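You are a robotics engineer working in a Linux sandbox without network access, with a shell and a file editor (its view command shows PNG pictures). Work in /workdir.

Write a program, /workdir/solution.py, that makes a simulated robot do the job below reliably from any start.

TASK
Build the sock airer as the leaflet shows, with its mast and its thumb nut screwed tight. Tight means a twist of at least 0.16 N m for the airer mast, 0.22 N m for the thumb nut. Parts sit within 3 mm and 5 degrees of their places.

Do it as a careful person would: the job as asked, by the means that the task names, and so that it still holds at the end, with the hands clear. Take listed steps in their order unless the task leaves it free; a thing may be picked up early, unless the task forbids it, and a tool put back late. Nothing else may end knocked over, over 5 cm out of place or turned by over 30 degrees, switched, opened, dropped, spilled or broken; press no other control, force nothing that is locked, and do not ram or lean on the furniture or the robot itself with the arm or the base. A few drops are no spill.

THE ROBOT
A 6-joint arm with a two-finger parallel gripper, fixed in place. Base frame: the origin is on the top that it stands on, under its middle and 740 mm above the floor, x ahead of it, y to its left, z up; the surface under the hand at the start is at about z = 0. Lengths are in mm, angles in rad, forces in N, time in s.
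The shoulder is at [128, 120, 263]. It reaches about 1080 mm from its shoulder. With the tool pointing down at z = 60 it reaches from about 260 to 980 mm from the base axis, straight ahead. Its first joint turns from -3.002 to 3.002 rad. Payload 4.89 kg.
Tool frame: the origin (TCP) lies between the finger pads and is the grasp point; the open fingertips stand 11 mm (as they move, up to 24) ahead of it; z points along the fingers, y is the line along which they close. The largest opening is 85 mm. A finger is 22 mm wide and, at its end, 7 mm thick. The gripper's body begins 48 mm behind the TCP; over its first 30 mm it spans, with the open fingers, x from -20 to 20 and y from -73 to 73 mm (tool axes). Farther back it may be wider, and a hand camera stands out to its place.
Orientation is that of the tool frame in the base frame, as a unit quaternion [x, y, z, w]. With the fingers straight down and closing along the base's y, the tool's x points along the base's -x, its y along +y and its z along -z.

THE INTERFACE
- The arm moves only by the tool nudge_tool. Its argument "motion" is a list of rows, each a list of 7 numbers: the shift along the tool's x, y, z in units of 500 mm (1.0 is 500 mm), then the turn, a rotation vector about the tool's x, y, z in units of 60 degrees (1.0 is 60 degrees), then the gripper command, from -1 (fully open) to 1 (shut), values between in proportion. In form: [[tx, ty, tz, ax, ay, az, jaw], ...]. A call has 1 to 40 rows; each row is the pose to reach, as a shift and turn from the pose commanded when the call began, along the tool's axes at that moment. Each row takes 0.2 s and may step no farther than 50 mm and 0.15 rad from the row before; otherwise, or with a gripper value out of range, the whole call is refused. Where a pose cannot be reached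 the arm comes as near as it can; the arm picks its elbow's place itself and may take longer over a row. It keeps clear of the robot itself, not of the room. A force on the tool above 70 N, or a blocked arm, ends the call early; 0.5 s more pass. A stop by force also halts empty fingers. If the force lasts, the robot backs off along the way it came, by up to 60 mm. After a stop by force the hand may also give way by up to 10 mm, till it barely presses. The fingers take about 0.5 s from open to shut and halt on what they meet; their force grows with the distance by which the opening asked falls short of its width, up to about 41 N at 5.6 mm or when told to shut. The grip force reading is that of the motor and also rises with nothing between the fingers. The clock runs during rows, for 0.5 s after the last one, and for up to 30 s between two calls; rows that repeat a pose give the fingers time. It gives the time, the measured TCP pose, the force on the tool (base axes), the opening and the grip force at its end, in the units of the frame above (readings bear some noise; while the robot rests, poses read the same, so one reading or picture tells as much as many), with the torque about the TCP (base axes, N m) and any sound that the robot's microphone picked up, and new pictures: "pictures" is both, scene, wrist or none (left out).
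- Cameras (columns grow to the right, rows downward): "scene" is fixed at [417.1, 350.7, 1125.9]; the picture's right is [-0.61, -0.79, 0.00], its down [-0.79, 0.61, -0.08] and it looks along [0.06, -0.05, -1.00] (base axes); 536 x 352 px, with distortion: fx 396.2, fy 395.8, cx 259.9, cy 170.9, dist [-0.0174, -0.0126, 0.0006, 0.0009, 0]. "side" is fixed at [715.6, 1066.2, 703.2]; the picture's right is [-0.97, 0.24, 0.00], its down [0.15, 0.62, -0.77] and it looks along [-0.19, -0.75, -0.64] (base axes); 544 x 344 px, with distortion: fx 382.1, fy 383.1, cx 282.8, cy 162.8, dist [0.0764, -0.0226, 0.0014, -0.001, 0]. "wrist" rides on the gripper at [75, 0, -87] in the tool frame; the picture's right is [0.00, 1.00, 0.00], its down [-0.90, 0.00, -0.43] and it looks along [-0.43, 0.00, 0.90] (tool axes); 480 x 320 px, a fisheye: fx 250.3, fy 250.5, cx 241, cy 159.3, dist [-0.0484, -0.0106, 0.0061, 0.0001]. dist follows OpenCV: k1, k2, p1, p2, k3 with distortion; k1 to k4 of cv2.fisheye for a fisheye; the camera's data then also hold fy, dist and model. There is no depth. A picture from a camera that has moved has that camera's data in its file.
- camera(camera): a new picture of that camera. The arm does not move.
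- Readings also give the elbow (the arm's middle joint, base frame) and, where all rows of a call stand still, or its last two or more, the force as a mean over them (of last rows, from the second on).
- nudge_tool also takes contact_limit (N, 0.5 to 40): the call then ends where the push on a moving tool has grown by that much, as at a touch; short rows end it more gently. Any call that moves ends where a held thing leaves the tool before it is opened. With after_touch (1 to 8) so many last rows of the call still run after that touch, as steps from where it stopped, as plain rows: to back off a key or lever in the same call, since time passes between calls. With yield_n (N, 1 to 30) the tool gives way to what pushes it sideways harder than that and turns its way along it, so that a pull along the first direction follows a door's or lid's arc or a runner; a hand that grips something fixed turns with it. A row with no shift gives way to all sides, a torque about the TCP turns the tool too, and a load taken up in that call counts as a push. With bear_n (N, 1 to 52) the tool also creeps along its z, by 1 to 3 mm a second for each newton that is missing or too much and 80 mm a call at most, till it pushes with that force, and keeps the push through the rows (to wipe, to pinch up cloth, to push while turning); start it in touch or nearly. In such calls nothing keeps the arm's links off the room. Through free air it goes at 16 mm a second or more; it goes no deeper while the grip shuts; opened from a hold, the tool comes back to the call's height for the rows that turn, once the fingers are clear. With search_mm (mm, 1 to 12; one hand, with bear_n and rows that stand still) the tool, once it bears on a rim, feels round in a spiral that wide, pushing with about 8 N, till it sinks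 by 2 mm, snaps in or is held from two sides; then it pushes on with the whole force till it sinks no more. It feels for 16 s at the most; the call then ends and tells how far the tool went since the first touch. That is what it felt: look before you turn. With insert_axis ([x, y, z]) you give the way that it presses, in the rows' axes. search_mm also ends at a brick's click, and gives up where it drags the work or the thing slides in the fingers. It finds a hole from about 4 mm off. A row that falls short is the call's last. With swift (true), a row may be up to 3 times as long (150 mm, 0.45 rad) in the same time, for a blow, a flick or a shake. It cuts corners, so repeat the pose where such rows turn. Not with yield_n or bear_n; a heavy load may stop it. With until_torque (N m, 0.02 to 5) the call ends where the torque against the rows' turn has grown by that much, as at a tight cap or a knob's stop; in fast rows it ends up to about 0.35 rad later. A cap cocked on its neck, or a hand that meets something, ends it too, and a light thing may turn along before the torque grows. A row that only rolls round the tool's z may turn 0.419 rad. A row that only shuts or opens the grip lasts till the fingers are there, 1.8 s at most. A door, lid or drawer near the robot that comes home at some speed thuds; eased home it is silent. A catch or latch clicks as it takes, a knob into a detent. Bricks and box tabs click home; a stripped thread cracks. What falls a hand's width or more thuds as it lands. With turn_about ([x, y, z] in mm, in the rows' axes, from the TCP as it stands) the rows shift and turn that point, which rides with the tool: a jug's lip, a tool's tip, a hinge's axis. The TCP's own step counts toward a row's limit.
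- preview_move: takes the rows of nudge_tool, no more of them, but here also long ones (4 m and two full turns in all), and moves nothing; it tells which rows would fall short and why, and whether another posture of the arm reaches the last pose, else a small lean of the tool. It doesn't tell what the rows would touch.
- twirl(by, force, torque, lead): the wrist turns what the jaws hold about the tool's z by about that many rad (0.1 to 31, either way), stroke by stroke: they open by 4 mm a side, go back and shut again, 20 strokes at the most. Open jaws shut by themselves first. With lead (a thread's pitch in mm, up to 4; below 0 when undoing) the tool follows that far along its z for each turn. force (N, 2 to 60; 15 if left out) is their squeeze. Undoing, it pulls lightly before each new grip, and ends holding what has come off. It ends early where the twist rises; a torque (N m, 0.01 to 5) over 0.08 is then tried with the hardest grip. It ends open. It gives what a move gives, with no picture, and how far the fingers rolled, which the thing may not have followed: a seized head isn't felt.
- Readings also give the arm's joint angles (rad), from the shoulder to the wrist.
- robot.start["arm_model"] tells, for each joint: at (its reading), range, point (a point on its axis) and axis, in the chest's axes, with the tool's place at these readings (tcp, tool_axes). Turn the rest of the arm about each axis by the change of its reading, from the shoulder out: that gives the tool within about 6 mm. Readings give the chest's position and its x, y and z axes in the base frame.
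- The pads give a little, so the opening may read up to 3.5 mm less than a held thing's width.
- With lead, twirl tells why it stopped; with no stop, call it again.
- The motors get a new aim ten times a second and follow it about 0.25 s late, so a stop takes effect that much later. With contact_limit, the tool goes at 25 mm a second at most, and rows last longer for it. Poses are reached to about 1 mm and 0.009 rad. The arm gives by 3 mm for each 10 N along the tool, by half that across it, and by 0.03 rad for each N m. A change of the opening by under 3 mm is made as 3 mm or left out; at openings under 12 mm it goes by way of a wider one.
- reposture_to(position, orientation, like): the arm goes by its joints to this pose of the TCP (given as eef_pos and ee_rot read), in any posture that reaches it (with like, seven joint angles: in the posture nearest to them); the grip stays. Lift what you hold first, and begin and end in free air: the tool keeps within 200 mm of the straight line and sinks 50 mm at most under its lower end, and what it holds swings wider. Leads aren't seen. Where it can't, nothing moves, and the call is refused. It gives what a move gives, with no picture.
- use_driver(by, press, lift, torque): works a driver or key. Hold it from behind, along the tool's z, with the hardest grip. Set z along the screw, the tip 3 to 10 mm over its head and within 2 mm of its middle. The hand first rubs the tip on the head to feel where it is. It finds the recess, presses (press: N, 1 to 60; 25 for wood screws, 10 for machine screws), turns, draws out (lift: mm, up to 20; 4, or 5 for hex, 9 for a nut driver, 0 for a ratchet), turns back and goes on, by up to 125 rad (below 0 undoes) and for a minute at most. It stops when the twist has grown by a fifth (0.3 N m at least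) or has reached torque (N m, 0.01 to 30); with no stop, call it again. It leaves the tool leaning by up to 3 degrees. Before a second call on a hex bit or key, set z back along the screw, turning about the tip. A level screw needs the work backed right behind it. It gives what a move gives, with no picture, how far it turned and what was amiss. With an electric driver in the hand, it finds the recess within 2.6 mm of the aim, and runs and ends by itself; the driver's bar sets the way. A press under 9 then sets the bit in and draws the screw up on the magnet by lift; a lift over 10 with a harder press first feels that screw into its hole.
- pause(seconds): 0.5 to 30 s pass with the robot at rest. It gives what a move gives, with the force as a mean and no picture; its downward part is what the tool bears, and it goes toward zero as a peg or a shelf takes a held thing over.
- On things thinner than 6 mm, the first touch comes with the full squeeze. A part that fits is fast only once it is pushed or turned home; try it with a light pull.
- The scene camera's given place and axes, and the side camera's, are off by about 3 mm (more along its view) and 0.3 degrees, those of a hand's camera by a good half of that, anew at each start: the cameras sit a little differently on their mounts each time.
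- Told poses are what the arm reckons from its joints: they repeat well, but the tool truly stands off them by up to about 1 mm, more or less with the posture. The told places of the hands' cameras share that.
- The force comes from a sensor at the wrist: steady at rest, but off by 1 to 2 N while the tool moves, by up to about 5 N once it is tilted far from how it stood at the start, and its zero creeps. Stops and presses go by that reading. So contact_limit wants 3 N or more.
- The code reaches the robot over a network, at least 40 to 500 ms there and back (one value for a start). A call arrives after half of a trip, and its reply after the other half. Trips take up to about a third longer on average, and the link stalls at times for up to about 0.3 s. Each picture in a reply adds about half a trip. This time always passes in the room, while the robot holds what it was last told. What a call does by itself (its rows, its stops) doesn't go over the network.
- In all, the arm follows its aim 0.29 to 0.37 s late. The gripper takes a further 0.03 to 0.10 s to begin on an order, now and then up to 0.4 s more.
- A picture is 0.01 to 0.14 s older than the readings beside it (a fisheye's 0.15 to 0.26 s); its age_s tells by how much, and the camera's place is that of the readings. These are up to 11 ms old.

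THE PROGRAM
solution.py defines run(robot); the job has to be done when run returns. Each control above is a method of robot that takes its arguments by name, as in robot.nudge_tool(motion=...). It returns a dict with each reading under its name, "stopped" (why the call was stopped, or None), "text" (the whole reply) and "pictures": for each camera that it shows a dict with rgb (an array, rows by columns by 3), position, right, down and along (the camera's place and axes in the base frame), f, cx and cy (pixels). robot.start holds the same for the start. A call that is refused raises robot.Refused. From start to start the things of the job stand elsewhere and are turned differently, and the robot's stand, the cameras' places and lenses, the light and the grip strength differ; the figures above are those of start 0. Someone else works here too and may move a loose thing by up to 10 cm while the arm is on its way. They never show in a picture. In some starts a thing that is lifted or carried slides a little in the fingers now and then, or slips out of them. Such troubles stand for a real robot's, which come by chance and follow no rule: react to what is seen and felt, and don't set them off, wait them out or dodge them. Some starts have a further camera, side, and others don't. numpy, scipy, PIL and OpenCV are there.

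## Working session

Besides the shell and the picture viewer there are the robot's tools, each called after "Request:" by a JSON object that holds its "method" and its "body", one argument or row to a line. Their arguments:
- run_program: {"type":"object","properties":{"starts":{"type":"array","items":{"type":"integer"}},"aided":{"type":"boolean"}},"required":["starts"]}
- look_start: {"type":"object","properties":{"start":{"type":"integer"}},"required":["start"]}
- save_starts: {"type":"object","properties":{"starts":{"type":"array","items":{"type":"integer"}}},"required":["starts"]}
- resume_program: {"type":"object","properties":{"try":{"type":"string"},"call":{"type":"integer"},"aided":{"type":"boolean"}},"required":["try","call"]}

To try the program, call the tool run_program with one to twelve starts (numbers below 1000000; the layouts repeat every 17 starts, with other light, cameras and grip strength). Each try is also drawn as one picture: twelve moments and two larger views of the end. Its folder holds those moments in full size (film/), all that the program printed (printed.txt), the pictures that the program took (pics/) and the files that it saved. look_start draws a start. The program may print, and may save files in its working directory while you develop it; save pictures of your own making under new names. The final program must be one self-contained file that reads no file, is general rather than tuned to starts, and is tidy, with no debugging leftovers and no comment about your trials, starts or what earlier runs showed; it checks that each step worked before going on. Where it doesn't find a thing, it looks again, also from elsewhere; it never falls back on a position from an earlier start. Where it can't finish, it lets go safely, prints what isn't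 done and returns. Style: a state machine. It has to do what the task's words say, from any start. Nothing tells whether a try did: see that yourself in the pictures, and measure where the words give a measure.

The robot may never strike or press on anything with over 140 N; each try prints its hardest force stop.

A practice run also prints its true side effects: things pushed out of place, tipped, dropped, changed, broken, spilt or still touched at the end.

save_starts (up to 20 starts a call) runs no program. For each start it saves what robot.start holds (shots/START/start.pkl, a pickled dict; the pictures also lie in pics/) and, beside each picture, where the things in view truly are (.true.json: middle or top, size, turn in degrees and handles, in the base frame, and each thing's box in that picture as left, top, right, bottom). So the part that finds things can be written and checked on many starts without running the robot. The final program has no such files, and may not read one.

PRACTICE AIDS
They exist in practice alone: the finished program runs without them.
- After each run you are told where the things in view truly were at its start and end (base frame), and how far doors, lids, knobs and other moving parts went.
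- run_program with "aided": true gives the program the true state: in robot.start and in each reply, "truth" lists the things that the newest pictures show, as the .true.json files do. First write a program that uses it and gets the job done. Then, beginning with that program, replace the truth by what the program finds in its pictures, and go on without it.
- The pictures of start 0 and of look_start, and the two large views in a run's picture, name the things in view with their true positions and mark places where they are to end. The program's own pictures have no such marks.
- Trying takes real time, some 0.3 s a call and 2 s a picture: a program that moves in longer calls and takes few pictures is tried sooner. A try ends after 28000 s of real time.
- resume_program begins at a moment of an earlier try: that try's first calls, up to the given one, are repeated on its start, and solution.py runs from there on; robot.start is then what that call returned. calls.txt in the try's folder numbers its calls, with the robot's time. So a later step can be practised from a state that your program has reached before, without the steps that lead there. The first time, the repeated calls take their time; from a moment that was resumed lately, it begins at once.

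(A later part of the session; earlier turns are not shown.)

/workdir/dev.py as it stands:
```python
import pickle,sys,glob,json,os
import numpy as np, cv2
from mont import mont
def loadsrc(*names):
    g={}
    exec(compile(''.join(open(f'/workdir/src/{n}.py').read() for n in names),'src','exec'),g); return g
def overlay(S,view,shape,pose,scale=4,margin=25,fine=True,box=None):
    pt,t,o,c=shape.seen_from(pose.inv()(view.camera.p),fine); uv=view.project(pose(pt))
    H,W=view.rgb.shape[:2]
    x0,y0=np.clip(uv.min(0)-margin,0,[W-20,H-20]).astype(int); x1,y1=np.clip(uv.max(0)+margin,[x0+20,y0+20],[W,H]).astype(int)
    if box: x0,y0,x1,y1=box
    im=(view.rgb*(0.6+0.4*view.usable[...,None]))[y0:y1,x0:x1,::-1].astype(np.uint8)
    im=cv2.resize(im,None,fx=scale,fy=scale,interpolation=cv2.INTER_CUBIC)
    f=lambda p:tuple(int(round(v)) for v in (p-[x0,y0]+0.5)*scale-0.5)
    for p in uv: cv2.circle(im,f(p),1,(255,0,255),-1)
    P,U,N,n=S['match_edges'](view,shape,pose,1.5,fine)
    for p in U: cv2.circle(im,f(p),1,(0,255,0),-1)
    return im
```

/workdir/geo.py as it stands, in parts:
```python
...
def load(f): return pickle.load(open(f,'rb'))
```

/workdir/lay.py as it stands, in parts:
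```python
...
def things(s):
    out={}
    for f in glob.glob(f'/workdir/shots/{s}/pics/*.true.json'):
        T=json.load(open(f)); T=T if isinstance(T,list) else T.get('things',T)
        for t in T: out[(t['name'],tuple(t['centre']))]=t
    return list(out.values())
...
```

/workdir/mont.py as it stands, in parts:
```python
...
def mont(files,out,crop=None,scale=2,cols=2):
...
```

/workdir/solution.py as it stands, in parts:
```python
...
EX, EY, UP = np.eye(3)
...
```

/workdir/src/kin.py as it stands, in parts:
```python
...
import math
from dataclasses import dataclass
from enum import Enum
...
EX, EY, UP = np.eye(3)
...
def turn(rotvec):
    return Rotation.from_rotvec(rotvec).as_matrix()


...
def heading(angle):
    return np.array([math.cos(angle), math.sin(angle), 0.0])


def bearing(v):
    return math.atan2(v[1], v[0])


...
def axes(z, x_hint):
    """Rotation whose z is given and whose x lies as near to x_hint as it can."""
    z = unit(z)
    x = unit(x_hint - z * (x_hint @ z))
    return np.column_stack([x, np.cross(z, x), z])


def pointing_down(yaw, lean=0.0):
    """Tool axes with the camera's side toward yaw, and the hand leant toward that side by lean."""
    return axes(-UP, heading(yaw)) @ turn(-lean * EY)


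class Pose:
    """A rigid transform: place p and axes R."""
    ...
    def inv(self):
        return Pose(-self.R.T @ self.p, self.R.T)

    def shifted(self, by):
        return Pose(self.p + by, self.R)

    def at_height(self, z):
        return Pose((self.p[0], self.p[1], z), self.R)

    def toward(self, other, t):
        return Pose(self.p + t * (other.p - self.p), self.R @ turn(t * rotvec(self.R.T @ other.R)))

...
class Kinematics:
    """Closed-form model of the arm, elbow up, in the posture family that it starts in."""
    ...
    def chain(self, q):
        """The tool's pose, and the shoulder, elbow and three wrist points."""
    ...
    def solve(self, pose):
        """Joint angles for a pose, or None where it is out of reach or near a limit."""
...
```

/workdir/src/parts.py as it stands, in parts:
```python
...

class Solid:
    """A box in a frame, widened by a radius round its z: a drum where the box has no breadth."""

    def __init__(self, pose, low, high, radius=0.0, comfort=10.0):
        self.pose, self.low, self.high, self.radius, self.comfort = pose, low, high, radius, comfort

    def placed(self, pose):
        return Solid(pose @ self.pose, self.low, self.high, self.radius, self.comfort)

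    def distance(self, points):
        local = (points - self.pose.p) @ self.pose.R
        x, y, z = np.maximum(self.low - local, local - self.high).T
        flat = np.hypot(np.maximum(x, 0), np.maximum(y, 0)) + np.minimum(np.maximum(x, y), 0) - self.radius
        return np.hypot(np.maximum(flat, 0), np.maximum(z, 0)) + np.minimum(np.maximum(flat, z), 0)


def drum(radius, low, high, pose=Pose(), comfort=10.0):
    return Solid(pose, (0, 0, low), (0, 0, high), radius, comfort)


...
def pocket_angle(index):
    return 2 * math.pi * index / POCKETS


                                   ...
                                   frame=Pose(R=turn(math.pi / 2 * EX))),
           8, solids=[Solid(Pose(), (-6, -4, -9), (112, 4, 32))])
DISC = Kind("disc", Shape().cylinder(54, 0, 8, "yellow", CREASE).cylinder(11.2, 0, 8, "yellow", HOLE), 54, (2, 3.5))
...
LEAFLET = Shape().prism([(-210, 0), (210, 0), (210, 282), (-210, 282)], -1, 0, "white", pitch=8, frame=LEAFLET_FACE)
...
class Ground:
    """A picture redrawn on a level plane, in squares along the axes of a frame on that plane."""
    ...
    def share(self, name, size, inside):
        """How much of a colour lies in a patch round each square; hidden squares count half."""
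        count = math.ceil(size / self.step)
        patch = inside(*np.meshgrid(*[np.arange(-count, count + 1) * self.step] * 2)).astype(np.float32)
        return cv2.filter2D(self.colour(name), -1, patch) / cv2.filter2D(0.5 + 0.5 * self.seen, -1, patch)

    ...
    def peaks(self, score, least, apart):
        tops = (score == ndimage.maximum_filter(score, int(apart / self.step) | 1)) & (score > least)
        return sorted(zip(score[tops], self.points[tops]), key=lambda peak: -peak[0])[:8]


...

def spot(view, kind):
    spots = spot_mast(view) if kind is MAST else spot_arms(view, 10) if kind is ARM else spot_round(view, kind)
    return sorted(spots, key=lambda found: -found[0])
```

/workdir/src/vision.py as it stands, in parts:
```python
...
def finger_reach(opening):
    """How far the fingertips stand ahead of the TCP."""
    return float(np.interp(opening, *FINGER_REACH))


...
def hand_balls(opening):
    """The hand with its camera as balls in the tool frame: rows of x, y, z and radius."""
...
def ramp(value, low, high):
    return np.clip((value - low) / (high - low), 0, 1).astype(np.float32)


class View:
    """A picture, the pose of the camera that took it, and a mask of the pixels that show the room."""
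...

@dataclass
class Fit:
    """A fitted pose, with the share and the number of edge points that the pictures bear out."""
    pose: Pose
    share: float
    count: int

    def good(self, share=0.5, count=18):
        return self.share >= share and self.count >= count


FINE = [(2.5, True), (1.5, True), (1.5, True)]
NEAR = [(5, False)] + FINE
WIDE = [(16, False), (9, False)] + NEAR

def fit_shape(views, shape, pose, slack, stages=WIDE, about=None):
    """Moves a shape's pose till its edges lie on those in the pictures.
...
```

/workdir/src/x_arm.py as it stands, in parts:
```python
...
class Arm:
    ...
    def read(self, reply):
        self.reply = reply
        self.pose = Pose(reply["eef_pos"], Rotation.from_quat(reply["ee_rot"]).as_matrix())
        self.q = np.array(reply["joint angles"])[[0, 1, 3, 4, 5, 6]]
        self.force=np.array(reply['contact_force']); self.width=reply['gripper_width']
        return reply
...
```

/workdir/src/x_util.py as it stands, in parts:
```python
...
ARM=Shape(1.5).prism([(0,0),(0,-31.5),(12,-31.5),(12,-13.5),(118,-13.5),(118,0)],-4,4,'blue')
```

```bash
cd /workdir; cat lay.py mont.py; cat src/x_util.py; cat shots/2/pics/*scene*.true.json 2>/dev/null | head -c 3500; ls shots/2 shots/2/pics; nproc; free -g
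```

```text
from dev import *
def things(s):
    out={}
    for f in glob.glob(f'/workdir/shots/{s}/pics/*.true.json'):
        T=json.load(open(f)); T=T if isinstance(T,list) else T.get('things',T)
        for t in T: out[(t['name'],tuple(t['centre']))]=t
    return list(out.values())
if __name__=='__main__':
  for s in range(17):
    T=things(s); A=[t for t in T if t['name']=='airer arm']
    o=np.mean([t['centre'][:2] for t in A],0); y=np.radians(A[0]['yaw']); ey=np.array([np.cos(y),np.sin(y)]); ex=np.array([ey[1],-ey[0]])
    f=lambda c:'(%4d,%4d)'%((np.array(c[:2])-o)@ex,(np.array(c[:2])-o)@ey)
    line='%2d n%d y%3d base%s '%(s,len(A),A[0]['yaw'],f([60,0]))
    for n in ('foot','dish','crown','mast','disc','nut','leaflet'):
        for t in T:
            if t['name'].endswith(n): line+=f" {n[:2]}{f(t['centre'])}"+(f"{int((t['yaw']-A[0]['yaw']+90+180)%360-180):4d}" if n in('mast','leaflet') else '')
    print(line)
import cv2,numpy as np,sys
def mont(files,out,crop=None,scale=2,cols=2):
    ims=[]
    for f in files:
        im=cv2.imread(f) if isinstance(f,str) else f
        if crop: im=im[crop[1]:crop[3],crop[0]:crop[2]]
        im=cv2.resize(im,None,fx=scale,fy=scale,interpolation=cv2.INTER_CUBIC)
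        if isinstance(f,str): cv2.putText(im,f.split('/')[-1],(3,14),0,0.5,(255,0,255),1)
        ims.append(im)
    h=max(i.shape[0] for i in ims); w=max(i.shape[1] for i in ims)
    ims=[cv2.copyMakeBorder(i,0,h-i.shape[0],0,w-i.shape[1],0) for i in ims]
    while len(ims)%cols: ims.append(np.zeros_like(ims[0]))
    cv2.imwrite(out,np.vstack([np.hstack(ims[i:i+cols]) for i in range(0,len(ims),cols)]))
def tail(a): print('   ',a.reply['stopped'],'|',a.reply['text'].split('chest axes')[-1].split('\n',1)[-1][:500].replace('\n',' / '))
def T(a,name):
    t=truth(a.robot.camera(camera='scene'),name); return [(t['centre'],t['yaw'],t['tilt'],t['foot_top_z']) for t in t]
def resume(robot,opening):
    st=robot.start; st['arm_model']=MODEL; st.update(robot.pause(seconds=0.5))
    a=Arm(robot); a.opening=opening; return a
MOUNT2=Pose((0.31,1.74,0.28),turn((0.0011,0.0003,-0.0002)))
def look(a,name):
    pic=a.snap(name); return View(pic,a.pose,a.width,MOUNT2)
def search(a,bear=6,mm=3):
    a.read(a.robot.nudge_tool(motion=a.rows([a.pose]*3),bear_n=bear,search_mm=mm)); a.say('search'); print('   ',a.reply['stopped'])
SIDE=Pose((0,0,0),np.column_stack([EX,UP,-EY]))
ARM=Shape(1.5).prism([(0,0),(0,-31.5),(12,-31.5),(12,-13.5),(118,-13.5),(118,0)],-4,4,'blue')
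{"time_s": 0.0, "things": [{"name": "airer foot", "centre": [681.0, 213.0, 25.0], "size": [150.0, 150.0, 50.0], "yaw": 77.0, "tilt": 0, "foot_top_z": [0.0, 51.0], "box": [215, 125, 279, 187]}, {"name": "drip dish", "centre": [439.0, 309.0, 11.0], "size": [132.0, 132.0, 22.0], "yaw": -110.0, "tilt": 0, "foot_top_z": [0.0, 22.0], "box": [272, 225, 332, 285]}, {"name": "slotted crown", "centre": [713.0, 552.0, 12.0], "size": [57.0, 58.0, 24.0], "yaw": -4.0, "tilt": 0, "foot_top_z": [0.0, 24.0], "box": [122, 245, 151, 272]}, {"name": "airer arm", "centre": [879.0, 361.0, 34.0], "size": [118.0, 8.0, 41.0], "yaw": -45.0, "tilt": 0, "foot_top_z": [13.0, 54.0], "box": [135, 119, 143, 171]}, {"name": "airer arm", "centre": [849.0, 332.0, 34.0], "size": [118.0, 8.0, 41.0], "yaw": -45.0, "tilt": 0, "foot_top_z": [13.0, 54.0], "box": [153, 118, 161, 169]}, {"name": "airer arm", "centre": [820.0, 302.0, 34.0], "size": [118.0, 8.0, 41.0], "yaw": -45.0, "tilt": 0, "foot_top_z": [13.0, 54.0], "box": [172, 116, 179, 168]}, {"name": "airer arm", "centre": [511.0, -6.0, 34.0], "size": [118.0, 8.0, 41.0], "yaw": -45.0, "tilt": 0, "foot_top_z": [13.0, 54.0], "box": [358, 101, 372, 152]}, {"name": "airer arm", "centre": [482.0, -36.0, 34.0], "size": [118.0, 8.0, 41.0], "yaw": -45.0, "tilt": 0, "foot_top_z": [13.0, 54.0], "box": [376, 100, 390, 150]}, {"name": "airer arm", "centre": [452.0, -66.0, 34.0], "size": [118.0, 8.0, 41.0], "yaw": -45.0, "tilt": 0, "foot_top_z": [13.0, 54.0], "box": [392, 98, 408, 149]}, {"name": "locking disc", "centre": [618.0, 44.0, 4.0], "size": [54.0, 54.0, 8.0], "yaw": -134.0, "tilt": 0, "foot_top_z": [0.0, 8.0], "box": [302, 110, 325, 131]}, {"name": "airer mast", "centre": [457.0, 98.0, 15.0], "size": [40.0, 40.0, 194.0], "yaw": -136.0, "tilt": 93, "foot_top_z":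 [-10.0, 40.0], "box": [311, 171, 396, 189]}, {"name": "thumb nut", "centre": [337.0, 205.0, 13.0], "size": [34.0, 34.0, 25.0], "yaw": -46.0, "tilt": 0, "foot_top_z": [0.0, 25.0], "box": [360, 240, 377, 256]}, {"name": "wool rinse flask cap", "centre": [512.0, -330.0, 177.0], "size": [40.0, 36.0, 26.0], "yaw": -133.0, "tilt": 0, "foot_top_z": [164.0, 190.0], "box": [456, -12, 478, 9]}, {"name": "wool rinse flask", "centre": [512.0, -330.0, 93.0], "size": [86.0, 60.0, 185.0], "yaw": -133.0, "tilt": 0, "foot_top_z": [0.0, 185.0], "box": [421, -5, 479, 50]}, {"name": "washing line carton", "centre": [419.0, -424.0, 40.0], "size": [110.0, 70.0, 80.0], "yaw": -133.0, "tilt": 0, "foot_top_z": [0.0, 80.0], "box": [464, 3, 529, 51]}, {"name": "sock airer leaflet", "centre": [807.0, 3.0, 133.0], "size": [420.0, 193.0, 265.0], "yaw": -134.0, "tilt": 0, "foot_top_z": [0.0, 265.0], "box": [157, -13, 366, 106]}]}shots/2:
pics
start.pkl

shots/2/pics:
000_scene.json
000_scene.png
000_scene.true.json
000_side.json
000_side.png
000_side.true.json
000_wrist.json
000_wrist.png
000_wrist.true.json
2
               total        used        free      shared  buff/cache   available
Mem:               3           0           3           0           0           3
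Swap:              0           0           0
```

View /workdir/start0/pics/000_side.png

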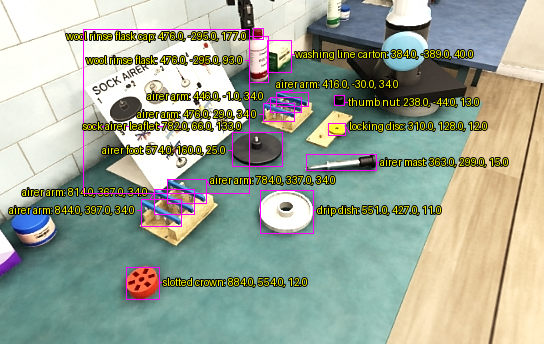

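View /workdir/start0/pics/000_scene.png

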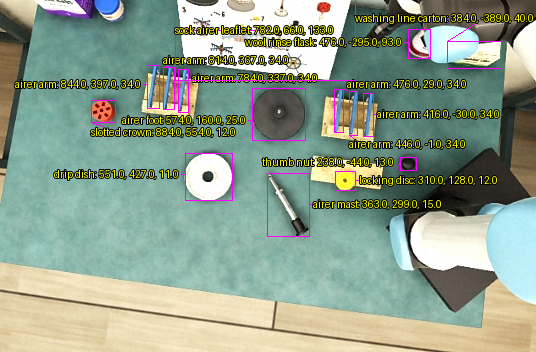

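```bash
cd /workdir; python3 lay.py; cat src/x_model.py | head -c 1500; echo; python3 -c "
import pickle
st=pickle.load(open('shots/2/start.pkl','rb'))
print(st.keys()); print({k:v for k,v in st['pictures']['wrist'].items() if k!='rgb'})
print(st['text'][:1500])
"; cat ex9.py; cat t6.py
```

```text
 0 n6 y-45 base( 532,-273)  fo(  55, -23) di(-116,-228) cr(-441, -82) ma( 106,-270) 128 di( 265,-187) nu( 437,-116) le( -24, 190)   1
 1 n6 y  0 base(-525,-356)  fo(  14, -41) di( -96,-282) cr(-293,-201) ma( 163,-325)  -4 di( 272,-183) nu(  41,-210)
 2 n6 y-45 base( 532,-323)  fo( -57, -35) di(  46,-274) cr(-319,-252) ma( 182,-112)  -1 di( 107,  39) nu( 191,-272) le(   2, 202)   1
 3 n6 y-45 base( 432,-273)  fo( -53, -26) di(-195,-245) cr(  64,-175) ma( 107, -94)-175 di( 116,  12) nu( 179,-290) le(  -3, 193)  -1
 4 n6 y-45 base( 532,-373)  fo(  59, -39) di( -44,-270) cr(-315,-317) ma( 397,  93) -22 di( 142,-301) nu( 429, -75) le(  49, 203)  -1
 5 n6 y-45 base( 482,-373)  fo(  10,-243) di( -58, -45) cr(-139,-309) ma( 110, -41)  69 di( 163,-256) nu( 373, -17) le(  22, 198)   1
 6 n6 y-90 base( 515,-416)  fo(  65,-152) di(-118,-197) cr( -29,   3) ma( 216,-310)  94 di( 391,-151) nu( 435,  -6) le( -67, 188)  -5
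 7 n6 y-45 base( 532,-273)  fo(  14,-180) di(-209,-255) cr(-463, -35) ma( 402,  41) -25 di( -40, -18) nu( 186,-187) le( -26, 186)   1
 8 n6 y-45 base( 432,-273)  fo(  59, -28) di(-247,-384) cr(-107,  31) ma( 132,-124)  20 di(-147,-117) nu( 136,-238) le(  47, 202)   0
 9 n6 y-90 base( 465,-366)  fo(  39, -89) di(-193,-239) cr(-384,-116) ma( 423,-112)-164 di(   9,-269) nu( 348,  -5) le(  10, 178)   2
10 n6 y-90 base( 515,-416)  fo(  -9,-100) di(-379,-285) cr(-397,  -6) ma( 120,-294) 126 di( 261,-285) nu(  19,  55)
11 n6 y-45 base( 482,-323)  fo( -15,-233) di( -81, -27) cr(-370,-177) ma( 167,  15) -29 di(  62, -88) nu( 319,-155)
12 n6 y-45 base( 532,-273)  fo(  47,-238) di(-248,-303) cr(  34,  -3) ma( 369, -14) -63 di( 147,  24) nu( 282, 150) le( -11, 215)  -1
13 n6 y  0 base(-525,-356)  fo( -37, -18) di( -12,-312) cr(-176,-230) ma( 362, -66)  45 di( 213,-114) nu( 271,-290) le( -62, 217)   1
14 n6 y-45 base( 532,-373)  fo(  57, -37) di(-189,-298) cr(-424,-261) ma( 195, -90) 135 di( -49,-183) nu( 398, -17)
15 n6 y-45 base( 432,-273)  fo( -54, -83) di(-331,-252) cr(-401,  15) ma( 150,  18)  43 di(  70,-236) nu( 411, -76) le( -61, 203)   0
16 n6 y-45 base( 482,-273)  fo( -33,-159) di(-214,-272) cr(-191,-135) ma( 279,-161)  21 di(   6,  16) nu(  59,-286) le(  32, 203)   3
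MODEL= {'at': [-0.71401, 0.15778, 0.0, 1.72351, 1.87972, 1.57062, -0.71506], 'range': [[-2.96706, 2.96706], [-1.65806, 1.95477], [0.0, 0.0], [0.03491, 2.86234], [-1.15192, 4.76475], [-2.96706, 2.96706], [-3.05433, 3.05433]], 'point': [[60.0, 0.0, 0.0], [150.4, 104.3, 0.0], [150.4, 104.3, 0.0], [115.0, -38.4, 419.8], [397.1, -282.9, 300.0], [480.3, -186.9, 300.0], [555.8, -252.3, 199.9]], 'axis': [[0.0, 0.0, 1.0], [0.6549, 0.7557, 0.0], [0.0, 0.0, 0.0], [0.6549, 0.7557, 0.0], [-0.6549, -0.7557, 0.0], [-0.7557, 0.6549, 0.0014], [-0.001, 0.0011, -1.0]], 'slides': [False, False, False, False, False, False, False], 'tcp': [555.6, -252.1, 57.8], 'tool_axes': [[-1.0, -0.0011, 0.001], [-0.0011, 1.0, 0.0011], [-0.001, 0.0011, -1.0]]}

dict_keys(['stopped', 'text', 'time', 'eef_pos', 'ee_rot', 'contact_force', 'torque', 'gripper_width', 'gripper_force', 'joint angles', 'elbow', 'chest position', 'chest axes', 'pictures', 'arm_model'])
{'position': array([ 481.4, -251.4,  407.5]), 'right': array([-1.8e-03,  1.0e+00,  7.0e-04]), 'down': array([0.9027, 0.0013, 0.4303]), 'along': array([ 0.4303,  0.0015, -0.9027]), 'f': 250.3, 'cx': 241.0, 'cy': 159.3, 'fy': 250.5, 'dist': array([-0.0484, -0.0106,  0.0061,  0.0001]), 'model': 'fisheye', 'age_s': 0.232}
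time: 0.0
eef_pos: [555.7, -252.1, 320.8]
ee_rot: [-0.001, 1.0, 0.001, -0.001]
contact_force: [0.0, 0.0, 0.0]
torque: [0.0, 0.0, 0.0]
gripper_width: 85.3
gripper_force: 0.0
joint angles: [-0.714, 0.157, 0.0, 1.723, 1.88, 1.571, -0.716]
elbow: [115.1, -37.9, 683.0]
chest position: [-0.1, 0.0, 263.1]
chest axes: [[1.0, 0.0, 0.0], [0.0, 1.0, 0.0], [0.0, 0.0, 1.0]]
def run(robot):
    a=resume(robot,0); k=a.kin
    np.set_printoptions(suppress=True,linewidth=200)
    def raw(rows,**o):
        a.read(robot.nudge_tool(motion=[[x/500,y/500,z/500,0,0,0,1] for x,y,z in rows],**o)); return a.pose.p
    p0=a.pose.p.copy(); R=a.pose.R.copy()
    for ax in (0,1):
        out=[]
        for i in range(12):
            out.append(((raw([0.25*np.eye(3)[ax]]*2)-p0)@R).round(1).tolist())
        print('steps',out); raw([-3*np.eye(3)[ax]]*2)
    for amp in (3,10):
        out=[]
        for i in range(8):
            out.append(((raw([(0,0,-amp),(0,0,-amp),(0,0,0),(0,0,0)])-p0)@R).round(1).tolist())
        print('updown',amp,out)
    out=[]; c=np.zeros(3)
    for i in range(12):
        c+=[0,0.25,0]; out.append(((raw([(0,0.25,-4),(0,0.25,-4),(0,0.25,0),(0,0.25,0)])-p0)@R-c).round(1).tolist())
    print('hop y',out)
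    out=[]
    for i in range(12):
        c+=[0.25,0,0]; out.append(((raw([(0.25,0,-4),(0.25,0,-4),(0.25,0,0),(0.25,0,0)])-p0)@R-c).round(1).tolist())
    print('hop x',out)
    out=[]
    for i in range(12):
        c+=[0,-0.25,0]; out.append(((raw([(3,3,-3),(3,3,-3),(0,-0.25,0),(0,-0.25,0)])-p0)@R-c).round(1).tolist())
    print('diag y',out)
from dev import *
from lay import things
S=loadsrc('kin','vision'); globals().update(S)
np.set_printoptions(suppress=True,linewidth=200,precision=2)
D={}
for s in list(range(17))+list(range(100,120)):
    st=pickle.load(open(f'shots/{s}/start.pkl','rb'))
    for cam in ('scene','wrist'):
        v=View(st['pictures'][cam]); rgb=cv2.GaussianBlur(v.rgb,(0,0),0.7)
        T=json.load(open(f'shots/{s}/pics/000_{cam}.true.json')); T=T if isinstance(T,list) else T.get('things',T)
        tab=v.colour('table')>0.9
        if tab.sum()<2000: continue
        ref=np.median(rgb[tab],0); D.setdefault(('table',cam),[]).append([*ref,*ref,s])
        for t in T:
            c=np.array(t['centre'],float); ring=lambda r,z:np.array([c*[1,1,0]+r*heading(a)+z*UP for a in np.arange(0,6.28,0.3)])
            n=t['name'].split()[-1]; y=heading(math.radians(t['yaw']))
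            P={'foot':lambda:ring(50,12),'dish':lambda:ring(42,3),'crown':lambda:ring(26,24),'disc':lambda:ring(16,c[2]+4),'nut':lambda:ring(8,c[2]+11),
               'arm':lambda:np.array([c+20*UP+k*y for k in range(-50,50,5)]),'mast':lambda:np.array([c+10*UP+k*y for k in range(-90,-64,3)])}.get(n)
            if P is None: continue
            D.setdefault((n,cam),[]).append([*np.median(v.sample(rgb,v.project(P())),0),*ref,s])
            if n=='mast': D.setdefault(('tube',cam),[]).append([*np.median(v.sample(rgb,v.project(np.array([c+k*y for k in range(-40,30,3)]))),0),*ref,s])
            if n=='arm': D.setdefault(('wood',cam),[]).append([*np.median(v.sample(rgb,v.project(np.array([c+6*UP-54*y+k*np.cross(y,UP) for k in (-22,-18,18,22)]))),0),*ref,s])
for k in sorted(D):
    a=np.array(D[k]); r,g,b=(a[:,:3]+6).T; f=lambda x:np.percentile(x,[2,10,50,90,98])
    print(k,len(a),'teal',f((g-r)/(g+r)),'warm',f((g-b)/(g+b)),'lev',f(g/(a[:,4]+6)),'g',f(g).round())
```

```bash
cd /workdir; cat > t8.py <<'EOF'
from dev import *
from lay import things
np.set_printoptions(suppress=True,linewidth=200,precision=0)
for s in range(17):
    T=things(s); A=[t for t in T if t['name']=='airer arm']
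    o=np.mean([t['centre'][:2] for t in A],0); y=np.radians(A[0]['yaw']); ey=np.array([np.cos(y),np.sin(y)]); ex=np.array([ey[1],-ey[0]])
    f=lambda c:'(%4d,%4d)'%((np.array(c[:2])-o)@ex,(np.array(c[:2])-o)@ey)
    st=pickle.load(open(f'shots/{s}/start.pkl','rb')); c=st['pictures']['scene']
    at=c['position']-c['along']*c['position'][2]/c['along'][2]
    line='%2d tcp%s z%d cam%s h%d at%s right %.0f '%(s,f(st['eef_pos']),st['eef_pos'][2],f(c['position']),c['position'][2],f(at),np.degrees(np.arctan2(c['right'][:2]@ey,c['right'][:2]@ex)))
    for t in T:
        if not any(t['name'].endswith(n) for n in ('foot','dish','crown','mast','disc','nut','leaflet','arm','cap')): line+=' %s%s h%d'%(t['name'][-6:],f(t['centre']),t['foot_top_z'][1])
    print(line)
EOF
python3 t8.py; ls runs/011_start2 runs/012_start2 runs/014_start2 runs/017_start2; grep -i -h -A3 "twirl\|rolled" runs/015_start2/printed.txt | head -30
```

```text
 0 tcp( 276, 150) z254 cam(  32,-269) h1125 at(  20,-183) right 8   flask( 447, 229) h185 carton( 578, 230) h80
 1 tcp(-127,-224) z343 cam( 211,-336) h998 at(   8,-127) right 44 
 2 tcp( 360, 205) z320 cam( -60,-354) h1070 at( -36, -77) right -5   flask( 446, 229) h185 carton( 578, 230) h80
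 3 tcp( 109, -26) z306 cam(   9,-301) h988 at( -61, -83) right 18 
 4 tcp( 215,-123) z267 cam(-190,-468) h1130 at(   4,-134) right -30 
 5 tcp( 106, -42) z296 cam(  32,-411) h1056 at(  -5,-183) right 9 
 6 tcp(  60, -61) z303 cam( -65,-413) h1043 at(  58,-116) right -23 
 7 tcp( 312, 188) z255 cam(-250,-579) h1451 at( -66, -64) right -20   flask( 447, 229) h185 carton( 578, 230) h80
 8 tcp(   1,-135) z291 cam(  27, 154) h1019 at( -83,-149) right 160 
 9 tcp(   5,-136) z287 cam(-239, -69) h1089 at( -29,-129) right -106 
10 tcp(  11,-277) z270 cam(-343,-400) h1066 at( -21,-240) right -64 
11 tcp(  58,-260) z309 cam( -88,-334) h1056 at( -64,-133) right -7 
12 tcp( 301, 265) z270 cam( -25,-143) h1123 at(  34,-120) right -68   flask( 447, 229) h185 carton( 578, 230) h80
13 tcp(-250,  25) z318 cam(  91,-413) h1034 at(  11, -76) right 13  ip pot(-467, 221) h56
14 tcp( 364,  29) z331 cam( -72,-492) h1436 at( -33,-125) right -6   flask( 447, 229) h185 carton( 578, 229) h80
15 tcp( 220,  48) z341 cam(-107,-176) h1119 at( -41,-164) right -79   flask( 447, 229) h185
16 tcp( 243,  35) z247 cam(  43,-287) h1025 at( -34,-102) right 23   flask( 446, 229) h185 carton( 578, 229) h80
runs/011_start2:
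calls.txt
dish_held.pkl
dish_held.png
dish_on.pkl
dish_on.png
dish_over.pkl
dish_over.png
film
film.png
mast_held.pkl
mast_held.png
mast_pre.pkl
mast_pre.png
pics
printed.txt
solution.py

runs/012_start2:
calls.txt
film
film.png
mast_lift.pkl
mast_lift.png
mast_over.pkl
mast_over.png
mast_over_s.pkl
mast_over_s.png
pics
printed.txt
solution.py

runs/014_start2:
above.pkl
above.png
at.pkl
at.png
calls.txt
film
film.png
pics
printed.txt
solution.py
tw1.pkl
tw1.png
tw2.pkl
tw2.png

runs/017_start2:
calls.txt
crown_down.pkl
crown_down.png
crown_held.pkl
crown_held.png
crown_on.pkl
crown_on.png
crown_over.pkl
crown_over.png
crown_pre.pkl
crown_pre.png
film
film.png
pics
printed.txt
solution.py
twirl p [680.2, 213.2, 185.0] F [-0.1, 0.1, 0.1] T [-0.01, -0.04, 0.01] w 39.7 0.1 q [0.13 0.52 1.6  2.11 1.58 1.36]
    the twist at the wrist rose to the torque asked for | fingers rolled: 13.928 / strokes: 7 / stopped: the twist at the wrist rose to the torque asked for
[([681.0, 213.0, 133.0], 78.0, 0, [36.0, 230.0])] [([681.0, 213.0, 25.0], 77.0, 0, [0.0, 51.0])] [([681.0, 212.0, 25.0], -109.0, 0, [14.0, 36.0])]
time: 209.3
eef_pos: [680.2, 213.2, 185.0]
--
fingers rolled: 13.928
strokes: 7
stopped: the twist at the wrist rose to the torque asked for
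```

```bash
cd /workdir; python3 - <<'EOF'
import re
p=open('src/parts.py').read()
a=p.index('class Solid:'); b=p.index('def drum(')
p=p[:a]+'''@dataclass
class Solid:
    """A box in a frame, widened by a radius round its z, and the room that the robot likes to leave it."""
    low: tuple
    high: tuple
    radius: float = 0.0
    comfort: float = 10.0
    pose: Pose = Pose()

    def placed(self, pose):
        return replace(self, pose=pose @ self.pose)


'''+p[b:]
p=p.replace('''def drum(radius, low, high, pose=Pose(), comfort=10.0):
    return Solid(pose, (0, 0, low), (0, 0, high), radius, comfort)''','''def drum(radius, low, high, x=0.0, y=0.0):
    return Solid((x, y, low), (x, y, high), radius)''')
p=p.replace("solids=[Solid(Pose(), (-6, -4, -9), (112, 4, 32))]","solids=[Solid((-6, -4, -9), (112, 4, 32))]")
p=p.replace('''def spot(view, kind):''','''def spot_leaflet(view, R):
    """Places where the leaflet's front edge may stand, square to the given axes."""
    ground = Ground(view, 0, R)
    body = ground.share("white", 210, lambda x, y: (abs(x) < 205) & (y > 4) & (y < 20))
    front = ground.share("table", 210, lambda x, y: (abs(x) < 205) & (y < -4) & (y > -20))
    ends = ground.share("white", 250, lambda x, y: (abs(x) > 215) & (y > -5) & (y < 15))
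    return [(score, Pose(p, R)) for score, p in ground.peaks(body * front * (1 - ends), 0.25, 150)]


def spot(view, kind):''')
open('src/parts.py','w').write(p)
k=open('src/kin.py').read()
k=k.replace('from dataclasses import dataclass','from dataclasses import dataclass, replace')
open('src/kin.py','w').write(k)
EOF
cat > t9.py <<'EOF'
from dev import *
from lay import things
S=loadsrc('kin','vision','parts'); globals().update(S)
np.set_printoptions(suppress=True,linewidth=200,precision=1)
ims=[]
for s in list(range(17))+list(range(100,120)):
    st=pickle.load(open(f'shots/{s}/start.pkl','rb')); v=View(st['pictures']['scene']); T=things(s); line='%3d'%s
    A=[np.array(t['centre']) for t in T if t['name']=='airer arm']; yaw=[t['yaw'] for t in T if t['name']=='airer arm'][0]
    F=Pose(np.mean(A,0)*[1,1,0],turn(math.radians(yaw-90)*UP)); b=spot_leaflet(v,F.R)
    L=[t for t in T if t['name'].endswith('leaflet')]
    if L: line+=' true %s'%(F.inv()(L[0]['centre'])[:2]-[0,96])
    for sc,p in b[:2]:
        f=fit_shape([v],LEAFLET,p,(40,15,0,0,0,0.08),NEAR); line+=' | %.2f %s fit %s %.2f %d'%(sc,F.inv()(p.p)[:2],F.inv()(f.pose.p)[:2],f.share,f.count)
        if s in(0,1,9,10) : ims.append(overlay(S,v,LEAFLET,f.pose,scale=2))
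    print(line)
mont(ims[:4],'v/a.png',scale=1)
EOF
python3 t9.py
```

```text
  0 true [-24.6  94.3] | 0.97 [-31.3 104.4] fit [-29.9 105.6] 0.74 84 | 0.32 [-592.1  204.8] fit [-597.7  212.3] 0.34 21
  1 | 0.78 [-53.2  99.9] fit [-39.6 101.7] 0.67 116 | 0.48 [  43.8 -339.7] fit [  38.2 -339.8] 0.20 35
  2 true [  2.4 106.5] | 0.97 [ -5.8 101.1] fit [ -2.7 104.8] 0.60 76 | 0.97 [ -2.3 101.1] fit [ -2.5 104.8] 0.61 77
  3 true [-3.1 97. ] | 0.70 [-108.2  100. ] fit [-105.9  104.4] 0.43 52
  4 true [ 49.5 107.9] | 0.99 [ 55.8 110.9] fit [ 49.9 113.8] 0.72 109 | 0.57 [-408.   342.8] fit [-408.9  351.4] 0.63 62
  5 true [ 22.4 102.5] | 0.63 [  6.2 102.2] fit [ 24.1 104.9] 0.52 67 | 0.56 [-135.7  102.2] fit [-142.8  102.4] 0.40 44
  6 true [-68.  92.] | 0.61 [-100.6  103.5] fit [-111.9  104.6] 0.40 69 | 0.31 [-502.2  345.9] fit [-500.4  351. ] 0.67 34
  7 true [-26.   90.1] | 0.94 [-14.   95.8] fit [-17.9  98. ] 0.64 111 | 0.28 [-650.9  196.2] fit [-645.6  210. ] 0.19 24
  8 true [ 47.1 106.5] | 0.96 [42.9 99.6] fit [ 44.4 104.8] 0.66 91
  9 true [10. 82.] | 0.92 [15.2 79.3] fit [10.4 81.1] 0.45 79 | 0.42 [153.7  82.8] fit [151.4  85.3] 0.40 70
 10 | 0.84 [ 38.2 109.6] fit [ 28.1 109.1] 0.60 104 | 0.37 [-301.   341.5] fit [-296.8  344.2] 0.47 63
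 11 | 0.94 [-5.7 99.4] fit [ -7.  103.6] 0.58 101 | 0.27 [-642.6  199.7] fit [-651.6  212. ] 0.26 27
 12 true [-11.2 119.1] | 0.99 [-15.3 118.3] fit [-17.1 120.7] 0.53 92 | 0.34 [-524.1  194.4] fit [-519.   194.7] 0.33 42
 13 true [-62. 121.] | 0.97 [-69.7 123.4] fit [-67.7 125.2] 0.78 98 | 0.30 [439.1 341.5] fit [434.4 352.3] 0.49 34
 14 | 0.66 [-12.   93.1] fit [-39.1  97.3] 0.52 90 | 0.37 [-430.9  338.9] fit [-441.7  343.3] 0.42 41
 15 true [-61.  107.2] | 0.99 [-49.8 105.2] fit [-51.7 107.6] 0.49 86 | 0.33 [-537.9  195.2] fit [-545.  196.] 0.31 36
 16 true [ 32.3 107.6] | 0.83 [ 30.6 110.7] fit [ 41.9 114.9] 0.56 87 | 0.40 [172.5 117.7] fit [174.5 121.7] 0.33 57
100 true [-61.  106.9] | 0.98 [-65.7  99.1] fit [-65.4 103.5] 0.65 113 | 0.42 [-467.3  334.5] fit [-473.1  336.8] 0.59 59
101 true [ 32.2 107.5] | 0.76 [ 30.  101.1] fit [ 40.4 105. ] 0.67 74 | 0.39 [172.  108.1] fit [178.5 112.1] 0.41 45
102 | 0.99 [-21.4  96.3] fit [-20.9  99.8] 0.51 70 | 0.27 [ -94.1 -277.5] fit [ -88.3 -284.9] 0.05 9
103 true [-49.  99.] | 0.78 [-49.6 107. ] fit [-44.  106.9] 0.74 102 | 0.46 [ 81.9 114. ] fit [ 76.4 113.9] 0.41 65
104 true [  2.4 106.5] | 0.97 [ -2.8 101.1] fit [  2.1 105.1] 0.57 99 | 0.35 [-483.9  329.6] fit [-490.2  339.9] 0.80 33
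105 | 0.94 [-3.5 89.1] fit [-10.1  93.3] 0.59 102 | 0.28 [564.2 203.3] fit [561.3 211.8] 0.30 16
106 | 0.98 [ 52.7 108.1] fit [ 43.7 109.8] 0.63 110 | 0.52 [208.4 101.2] fit [205.8 106.9] 0.44 67
107 | 0.97 [28.6 94.7] fit [30.8 95.9] 0.47 70 | 0.37 [-189.5  -88.8] fit [-188.2  -85.9] 0.18 31
108 true [-68.  92.] | 0.66 [-60.1  91.8] fit [-74.3  94. ] 0.46 80 | 0.40 [-198.6  102.2] fit [-196.2  104.6] 0.35 59
109 | 0.98 [-26.4  82.7] fit [-28.5  87.2] 0.54 94 | 0.37 [-445.2  338.9] fit [-439.2  338.4] 0.30 53
110 true [ 47.1 106.2] | 0.81 [ 35.6 113.5] fit [ 40.  118.1] 0.64 95 | 0.57 [-134.   116.9] fit [-132.3  119.6] 0.38 66
111 true [10. 82.] | 0.88 [16.7 75.9] fit [17.6 76.8] 0.63 109 | 0.45 [-478.3  325.1] fit [-488.5  334. ] 0.52 49
112 true [ 31. 107.] | 0.80 [ 29.1 114.6] fit [ 34.  115.5] 0.71 112 | 0.41 [-355.1  346.5] fit [-362.5  350. ] 0.36 44
113 true [ 0.1 95. ] | 0.93 [  2.2 100.5] fit [ -2.7 102.8] 0.68 103 | 0.43 [-482.4  349.7] fit [-494.5  357.2] 0.51 35
114 | 0.99 [ -7.6 115.3] fit [-12.1 117.6] 0.69 116 | 0.47 [-478.4  333.4] fit [-488.7  340.7] 0.76 73
115 | 0.98 [-71.  116.4] fit [-63.7 119.5] 0.59 98 | 0.31 [448.3 337.9] fit [449.3 343.5] 0.52 59
116 | 0.65 [-7.4 95.7] fit [-22.4  99.2] 0.64 75 | 0.41 [-512.8  338. ] fit [-518.7  345.4] 0.45 25
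117 | 0.99 [-56.7 108.7] fit [-62.4 111.5] 0.64 112 | 0.42 [-458.2  347.6] fit [-453.   353.6] 0.55 55
118 | 0.81 [ 32.4 116.2] fit [ 34.9 118. ] 0.77 97 | 0.57 [-348.4  344.6] fit [-353.7  351.7] 0.57 43
119 true [-24.6  94.3] | 0.96 [-24.7  94.4] fit [-28.4  96.5] 0.72 125 | 0.41 [-492.   336.7] fit [-494.   345.1] 0.52 57
```

```bash
cd /workdir
cat > src/plan.py <<'EOF'


# ---------------------------------------------------------------- the room, and ways through it

SKY, HOVER, LIFT = 320.0, 80.0, 22.0
LINK_RADIUS, BLOCKED = 55.0, 50.0
YAWS = np.radians(np.arange(0, 360, 15))
SLANTS = [UP] + [UP + slope * heading(yaw) for slope in (0.25, 0.6) for yaw in YAWS[::3]]

TABLE = Solid((-2000, -2000, -50), (2000, 2000, 0), comfort=2)
STAND = [Solid((-120, -210, 0), (150, 120, 100)), drum(100, 0, 340, 60, 0), drum(25, 0, 900, -85, -170)]
BERTH = [Solid((-14, -21, -25), (7, 21, 17.5), comfort=1), Solid((7, -21, -25), (94, 21, 17.5), comfort=1),
         Solid((-17, -36, -25), (101, 36, -14.5), comfort=4)]
BOARD = [Solid((-100, -35, 0), (100, 35, 8), comfort=2), drum(5, 0, 30, -67), drum(5, 0, 30, 67)]
BACKDROP = [Solid((-2000, 335, 0), (2000, 400, 2000), comfort=20), Solid((385, 175, 0), (2000, 400, 195), comfort=20),
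            Solid((-2000, 165, 0), (-385, 400, 195), comfort=20)]


def leaflet_solid(half_width):
    return Solid((-half_width, 0, -100), (half_width, 282, 0), comfort=20, pose=LEAFLET_FACE)


@dataclass(eq=False)
class Part:
    """One part of the kit: where it was last seen, and whether it is built in."""
    kind: Kind
    pose: Pose = None
    fitted: bool = False
    pocket: int = None
    troubles: int = 0

    @property
    def middle(self):
        return self.pose(self.kind.points.mean(0))

    def covers(self, point):
        return any(Space.distances([solid.placed(self.pose)], point[None] * (1, 1, 0) + self.middle * UP).min() < 6
                   for solid in self.kind.solids)


@dataclass
class Grasp:
    """The tool's pose in a part's frame, the opening to come in with, and how little it is liked."""
    pose: Pose
    opening: float
    cost: float


class Space:
    """The solids that the robot has to keep clear of, with its fingers at an opening and a load in them."""

    def __init__(self, kinematics, solids, opening, load=np.zeros((0, 3))):
        self.kinematics, self.solids = kinematics, solids
        self.comfort = np.array([solid.comfort for solid in solids])
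        self.balls = np.vstack([hand_balls(round(opening)), np.column_stack([load, np.zeros(len(load))])])

    @staticmethod
    def distances(solids, points):
        """How far each point is from each solid; negative inside."""
        p, R, low, high, radius = (np.array(column) for column in
                                   zip(*[(s.pose.p, s.pose.R, s.low, s.high, s.radius) for s in solids]))
        local = (points - p[:, None]) @ R
        x, y, z = np.moveaxis(np.maximum(low[:, None] - local, local - high[:, None]), -1, 0)
        flat = np.hypot(np.maximum(x, 0), np.maximum(y, 0)) + np.minimum(np.maximum(x, y), 0) - radius[:, None]
        return np.hypot(np.maximum(flat, 0), np.maximum(z, 0)) + np.minimum(np.maximum(flat, z), 0)

    def cost(self, tool, caution=1.0):
        """Zero for an easy pose well clear of things, BLOCKED or more at a touch, infinite out of reach."""
        q = self.kinematics.solve(tool)
        if q is None or q[0] < -1.86 or q[2] > 2.74:
            return math.inf
        strain = ramp(-q[2], -0.5, -0.25) + ramp(q[2], 2.55, 2.74) + ramp(abs(q[5]), 2.7, 3.0)
        joints = self.kinematics.chain(q)[1][1:]
        links = np.vstack([np.linspace(a, b, 5)[1:] for a, b in zip(joints, joints[1:])])
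        points, radii = np.vstack([tool(self.balls[:, :3]), links]), np.r_[self.balls[:, 3], [LINK_RADIUS] * len(links)]
        near = np.flatnonzero(self.distances(self.solids, points[-len(links) - 1::4]).min(1) < 400)
        gaps = (self.distances([self.solids[i] for i in near], points) - radii).min(1)
        return float(strain + np.clip(caution * self.comfort[near] / np.maximum(gaps, 1e-3) - 1, 0, BLOCKED).sum())

    def line_cost(self, start, end, caution=1.0):
        """The worst cost on a straight line, its start left out."""
        count = math.ceil(start.gap(end)[0] / 30 + 1e-6)
        return max(self.cost(start.toward(end, (i + 1) / count), caution) for i in range(count))

    def way_up(self, pose, height):
        """The clearest straight way from a pose up to a height: its cost and its end."""
        if pose.p[2] >= height:
            return 0.0, pose
        best = math.inf, pose
        for rank, way in enumerate(SLANTS):
            if best[0] <= 0.1 * rank:
                break
            end = pose.shifted(way * (height - pose.p[2]))
            best = min(best, (0.1 * rank + self.line_cost(pose, end, 2), end), key=lambda option: option[0])
        return best

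    def swing(self, start, end):
        """Poses from one to another as the joints would take them, on an even slope."""
        first, last = self.kinematics.solve(start), self.kinematics.solve(end)
        if first is None or last is None:
            return [start.toward(end, t) for t in np.linspace(0, 1, 9)[1:]]
        count = math.ceil(max(start.gap(end)[0] / 45, np.abs(last - first).max() / 0.3, 1))
        return [self.kinematics.chain(first + t * (last - first))[0].at_height(start.toward(end, t).p[2])
                for t in np.arange(1, count) / count] + [end]

    def route(self, start, goal):
        """The clearest of the ways that rise, swing across and come down; None if all are blocked."""
        best = math.inf, None
        for rank, height in enumerate((0, 170, 250, SKY)):
            if best[0] <= 0.2 * rank:
                break
            (up, first), (down, last) = self.way_up(start, height), self.way_up(goal, height)
            across = self.swing(first, last)
            over = max(self.cost(pose, 3) for pose in across)
            if max(down, over) < BLOCKED:
                best = min(best, (0.2 * rank + up + over + down, [first, *across, goal]), key=lambda option: option[0])
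        return best[1]


def backed(tool, distance):
    return tool.shifted(-distance * tool.R[:, 2])


def leant_grasp(yaw, lean, width, tip, top):
    """A grasp across an upright axis, with the fingers' lowest corner at the height tip."""
    R = pointing_down(yaw, lean)
    end = tip + FINGER_HALF_WIDTH * abs(math.sin(lean))
    rise = min(top - end, 20) / 2
    return Pose((end + rise) * UP - (finger_reach(width) - rise / math.cos(lean)) * R[:, 2], R)


@lru_cache
def grasps(kind):
    """The ways to take a part, the best liked first."""
    found = []
    if kind is MAST:
        for along, lean, roll, depth, flip, gap in itertools.product(
                (75, 62, 90, 105), (20, 10, 30, 40, 0), (0, -15, 15, -30, 30), (11, 14, 17), (0, 1), (18, 10)):
            R = turn(math.radians(roll) * UP) @ axes(-EX - math.tan(math.radians(lean)) * UP, (2 * flip - 1) * UP)
            cost = abs(along - 75) / 30 + abs(lean - 20) / 25 + abs(roll) / 15 + (depth - 11) / 15 + 2 * flip
            found.append(Grasp(Pose(along * UP - depth * R[:, 2], R), kind.width + gap, cost + 0.8 * (gap < 18)))
    elif kind is ARM:
        for along, lean in itertools.product((17, 22), (0, 8, -8, 16, -16, 24)):
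            pose = leant_grasp(math.pi, math.radians(lean), kind.width, 19, kind.height).shifted(along * EX)
            found.append(Grasp(pose, 26, abs(lean) / 10 + (along - 17) / 10))
    else:
        leans = (0, 8, -8, 15, -15) if kind is DISC else (0, 10, -10, 20, -20, 30, -30, 40, -40)
        for (rank, tip), lean, yaw, gap in itertools.product(enumerate(kind.tips), leans, YAWS, (20, 10)):
            pose = leant_grasp(yaw, math.radians(lean), kind.width, tip, kind.height)
            found.append(Grasp(pose, kind.width + gap, abs(lean) / 15 + 0.4 * rank + 0.6 * (gap < 20)))
    return sorted(found, key=lambda grasp: grasp.cost)


class Room:
    """What is known of the table: the kit's parts, and the things that stand round them."""

    def __init__(self, kinematics):
        self.kinematics = kinematics
        self.parts = [Part(kind) for kind in (FOOT, DISH, MAST, CROWN, *[ARM] * POCKETS, DISC, NUT)]
        self.foot, self.crown = self.of_kind(FOOT)[0], self.of_kind(CROWN)[0]
        self.foot.fitted = True
        self.fixtures = []

    def of_kind(self, kind):
        return [part for part in self.parts if part.kind is kind]

    def others(self, part):
        return [other for other in self.parts if other is not part and other.pose is not None]

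    def space(self, opening, spare=None, load=None):
        """The space for the hand, but for the spare part; load is that part's pose in the hand, if it is held."""
        solids = [TABLE, *STAND, *self.fixtures]
        solids += [solid.placed(part.pose) for part in self.others(spare) for solid in part.kind.solids]
        return Space(self.kinematics, solids, opening, *([load(spare.kind.points)] if load else []))

    def best_seat(self, part, grasp, seats):
        """The cost and the pose of the seat, out of several, that a grasp reaches best."""
        space, best = self.space(grasp.opening, part), (math.inf, None)
        for cost, seat in sorted(seats, key=lambda option: option[0]):
            tool = seat @ grasp.pose
            for pose in (tool, backed(tool, 40), tool.shifted(HOVER * UP)):
                cost += space.cost(pose, 2) if cost < best[0] else 0
            best = min(best, (cost, seat), key=lambda option: option[0])
        return best

    def best_grasp(self, part, seats, near, shunned=()):
        """The grasp that takes a part most easily and can bring it to one of its seats, with its cost.

        Of equal grasps it takes the one nearest to the axes `near`, and it avoids those like the shunned ones.
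        """
        shut, spaces, best = self.space(part.kind.width, part), {}, (BLOCKED, None)
        for grasp in grasps(part.kind):
            if grasp.cost >= best[0]:
                break
            if grasp.opening not in spaces:
                spaces[grasp.opening] = self.space(grasp.opening, part)
            tool, space = part.pose @ grasp.pose, spaces[grasp.opening]
            costs = [lambda: 0.1 * tool.gap(near)[1] + 3 * sum(grasp.pose.gap(old.pose)[1] < 0.3 for old in shunned),
                     lambda: space.cost(tool) + shut.cost(tool),
                     lambda: shut.cost(tool.shifted(LIFT * UP)) + space.line_cost(tool, backed(tool, HOVER)),
                     lambda: space.way_up(backed(tool, HOVER), 280)[0],
                     lambda: self.best_seat(part, grasp, seats)[0]]
            total = grasp.cost
            for cost in costs:
                total += cost() if total < best[0] else 0
            best = min(best, (total, grasp), key=lambda option: option[0])
        return best
EOF
cat > t10.py <<'EOF'
from dev import *
from lay import things
import time
S=loadsrc('kin','vision','parts','plan'); globals().update(S)
np.set_printoptions(suppress=True,linewidth=200,precision=2)
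def true_pose(t,kind):
    c=np.array(t['centre'],float); y=heading(math.radians(t['yaw'])); tl=math.radians(t['tilt'])
    if kind is ARM: return Pose(c*[1,1,0]-53*y+22.5*UP,axes(UP,y))
    if kind is MAST:
        z=y*math.sin(tl)+UP*math.cos(tl); return Pose(c-97*z,axes(z,UP))
    return Pose(c-UP*t['size'][2]/2)
def room_of(s):
    st=pickle.load(open(f'shots/{s}/start.pkl','rb')); T=things(s); r=Room(Kinematics(st))
    for k in (FOOT,DISH,MAST,CROWN,ARM,DISC,NUT):
        for p,t in zip(r.of_kind(k),[t for t in T if t['name'].endswith(k.name)]): p.pose=true_pose(t,k)
    A=r.of_kind(ARM); F=Pose(np.mean([a.pose((53,0,0)) for a in A],0)*[1,1,0],axes(UP,-A[0].pose.R[:,1]))
    r.fixtures=[b.placed(a.pose) for a in A for b in BERTH]+[b.placed(F) for b in BACKDROP]+[b.placed(F@Pose((268,-162,0))) for b in BOARD]
    L=[t for t in T if t['name'].endswith('leaflet')]
    r.fixtures.append(leaflet_solid(215).placed(Pose(np.array(L[0]['centre'])*[1,1,0],turn(math.radians(L[0]['yaw']+180)*UP) if False else F.R)@Pose((0,-96,0))) if L else leaflet_solid(215).placed(F@Pose((0,100,0))))
    return st,r,F
if __name__=='__main__':
  for s in [int(a) for a in sys.argv[1:]] or range(17):
    st,r,F=room_of(s); here=Pose(st['eef_pos'],Rotation.from_quat(st['ee_rot']).as_matrix()); line='%2d'%s; t0=time.time(); ax=r.foot.pose.p*[1,1,0]
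    q0=r.kinematics.solve(Pose(ax+220*UP,pointing_down(bearing(ax)+3)))[0]; n=0
    for p in r.parts[1:]:
        k=p.kind
        if k is ARM: seats=[(0,Pose(ax+177*UP,turn((q0+math.pi/6+pocket_angle(n))*UP))@Pose((19,0,0)))]; n+=1
        else: seats=[(0,Pose(ax+(SEAT[k]+6*(k is MAST))*UP,turn(y*UP))) for y in YAWS]
        c,g=r.best_grasp(p,seats,here)
        if g is None: line+=' %s:NONE'%k.name; p.pose=seats[0][1]; continue
        tool=p.pose@g.pose; hov=backed(tool,HOVER)
        r1=r.space(g.opening).route(here,hov); cs,seat=r.best_seat(p,g,seats); over=(seat@g.pose).shifted(70*UP)
        r2=r.space(k.width,p,g.pose.inv()).route(hov,over)
        line+=' %s:%.1f/%.1f'%(k.name[:2],g.cost,c)+('' if r1 else '!R1')+('' if r2 else '!R2')
        p.pose=seat; here=backed(seat@g.pose,60)
    print(line,'%.0fs'%(time.time()-t0),flush=True)
EOF
timeout 550 python3 t10.py
```

```text
Traceback (most recent call last):
  File "/workdir/t10.py", line 29, in <module>
    c,g=r.best_grasp(p,seats,here)
        ~~~~~~~~~~~~^^^^^^^^^^^^^^
  File "src", line 819, in best_grasp
  File "src", line 815, in <lambda>
  File "src", line 708, in way_up
  File "src", line 697, in line_cost
  File "src", line 697, in <genexpr>
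  File "src", line 691, in cost
  File "src", line 674, in distances
ValueError: not enough values to unpack (expected 5, got 0)
```

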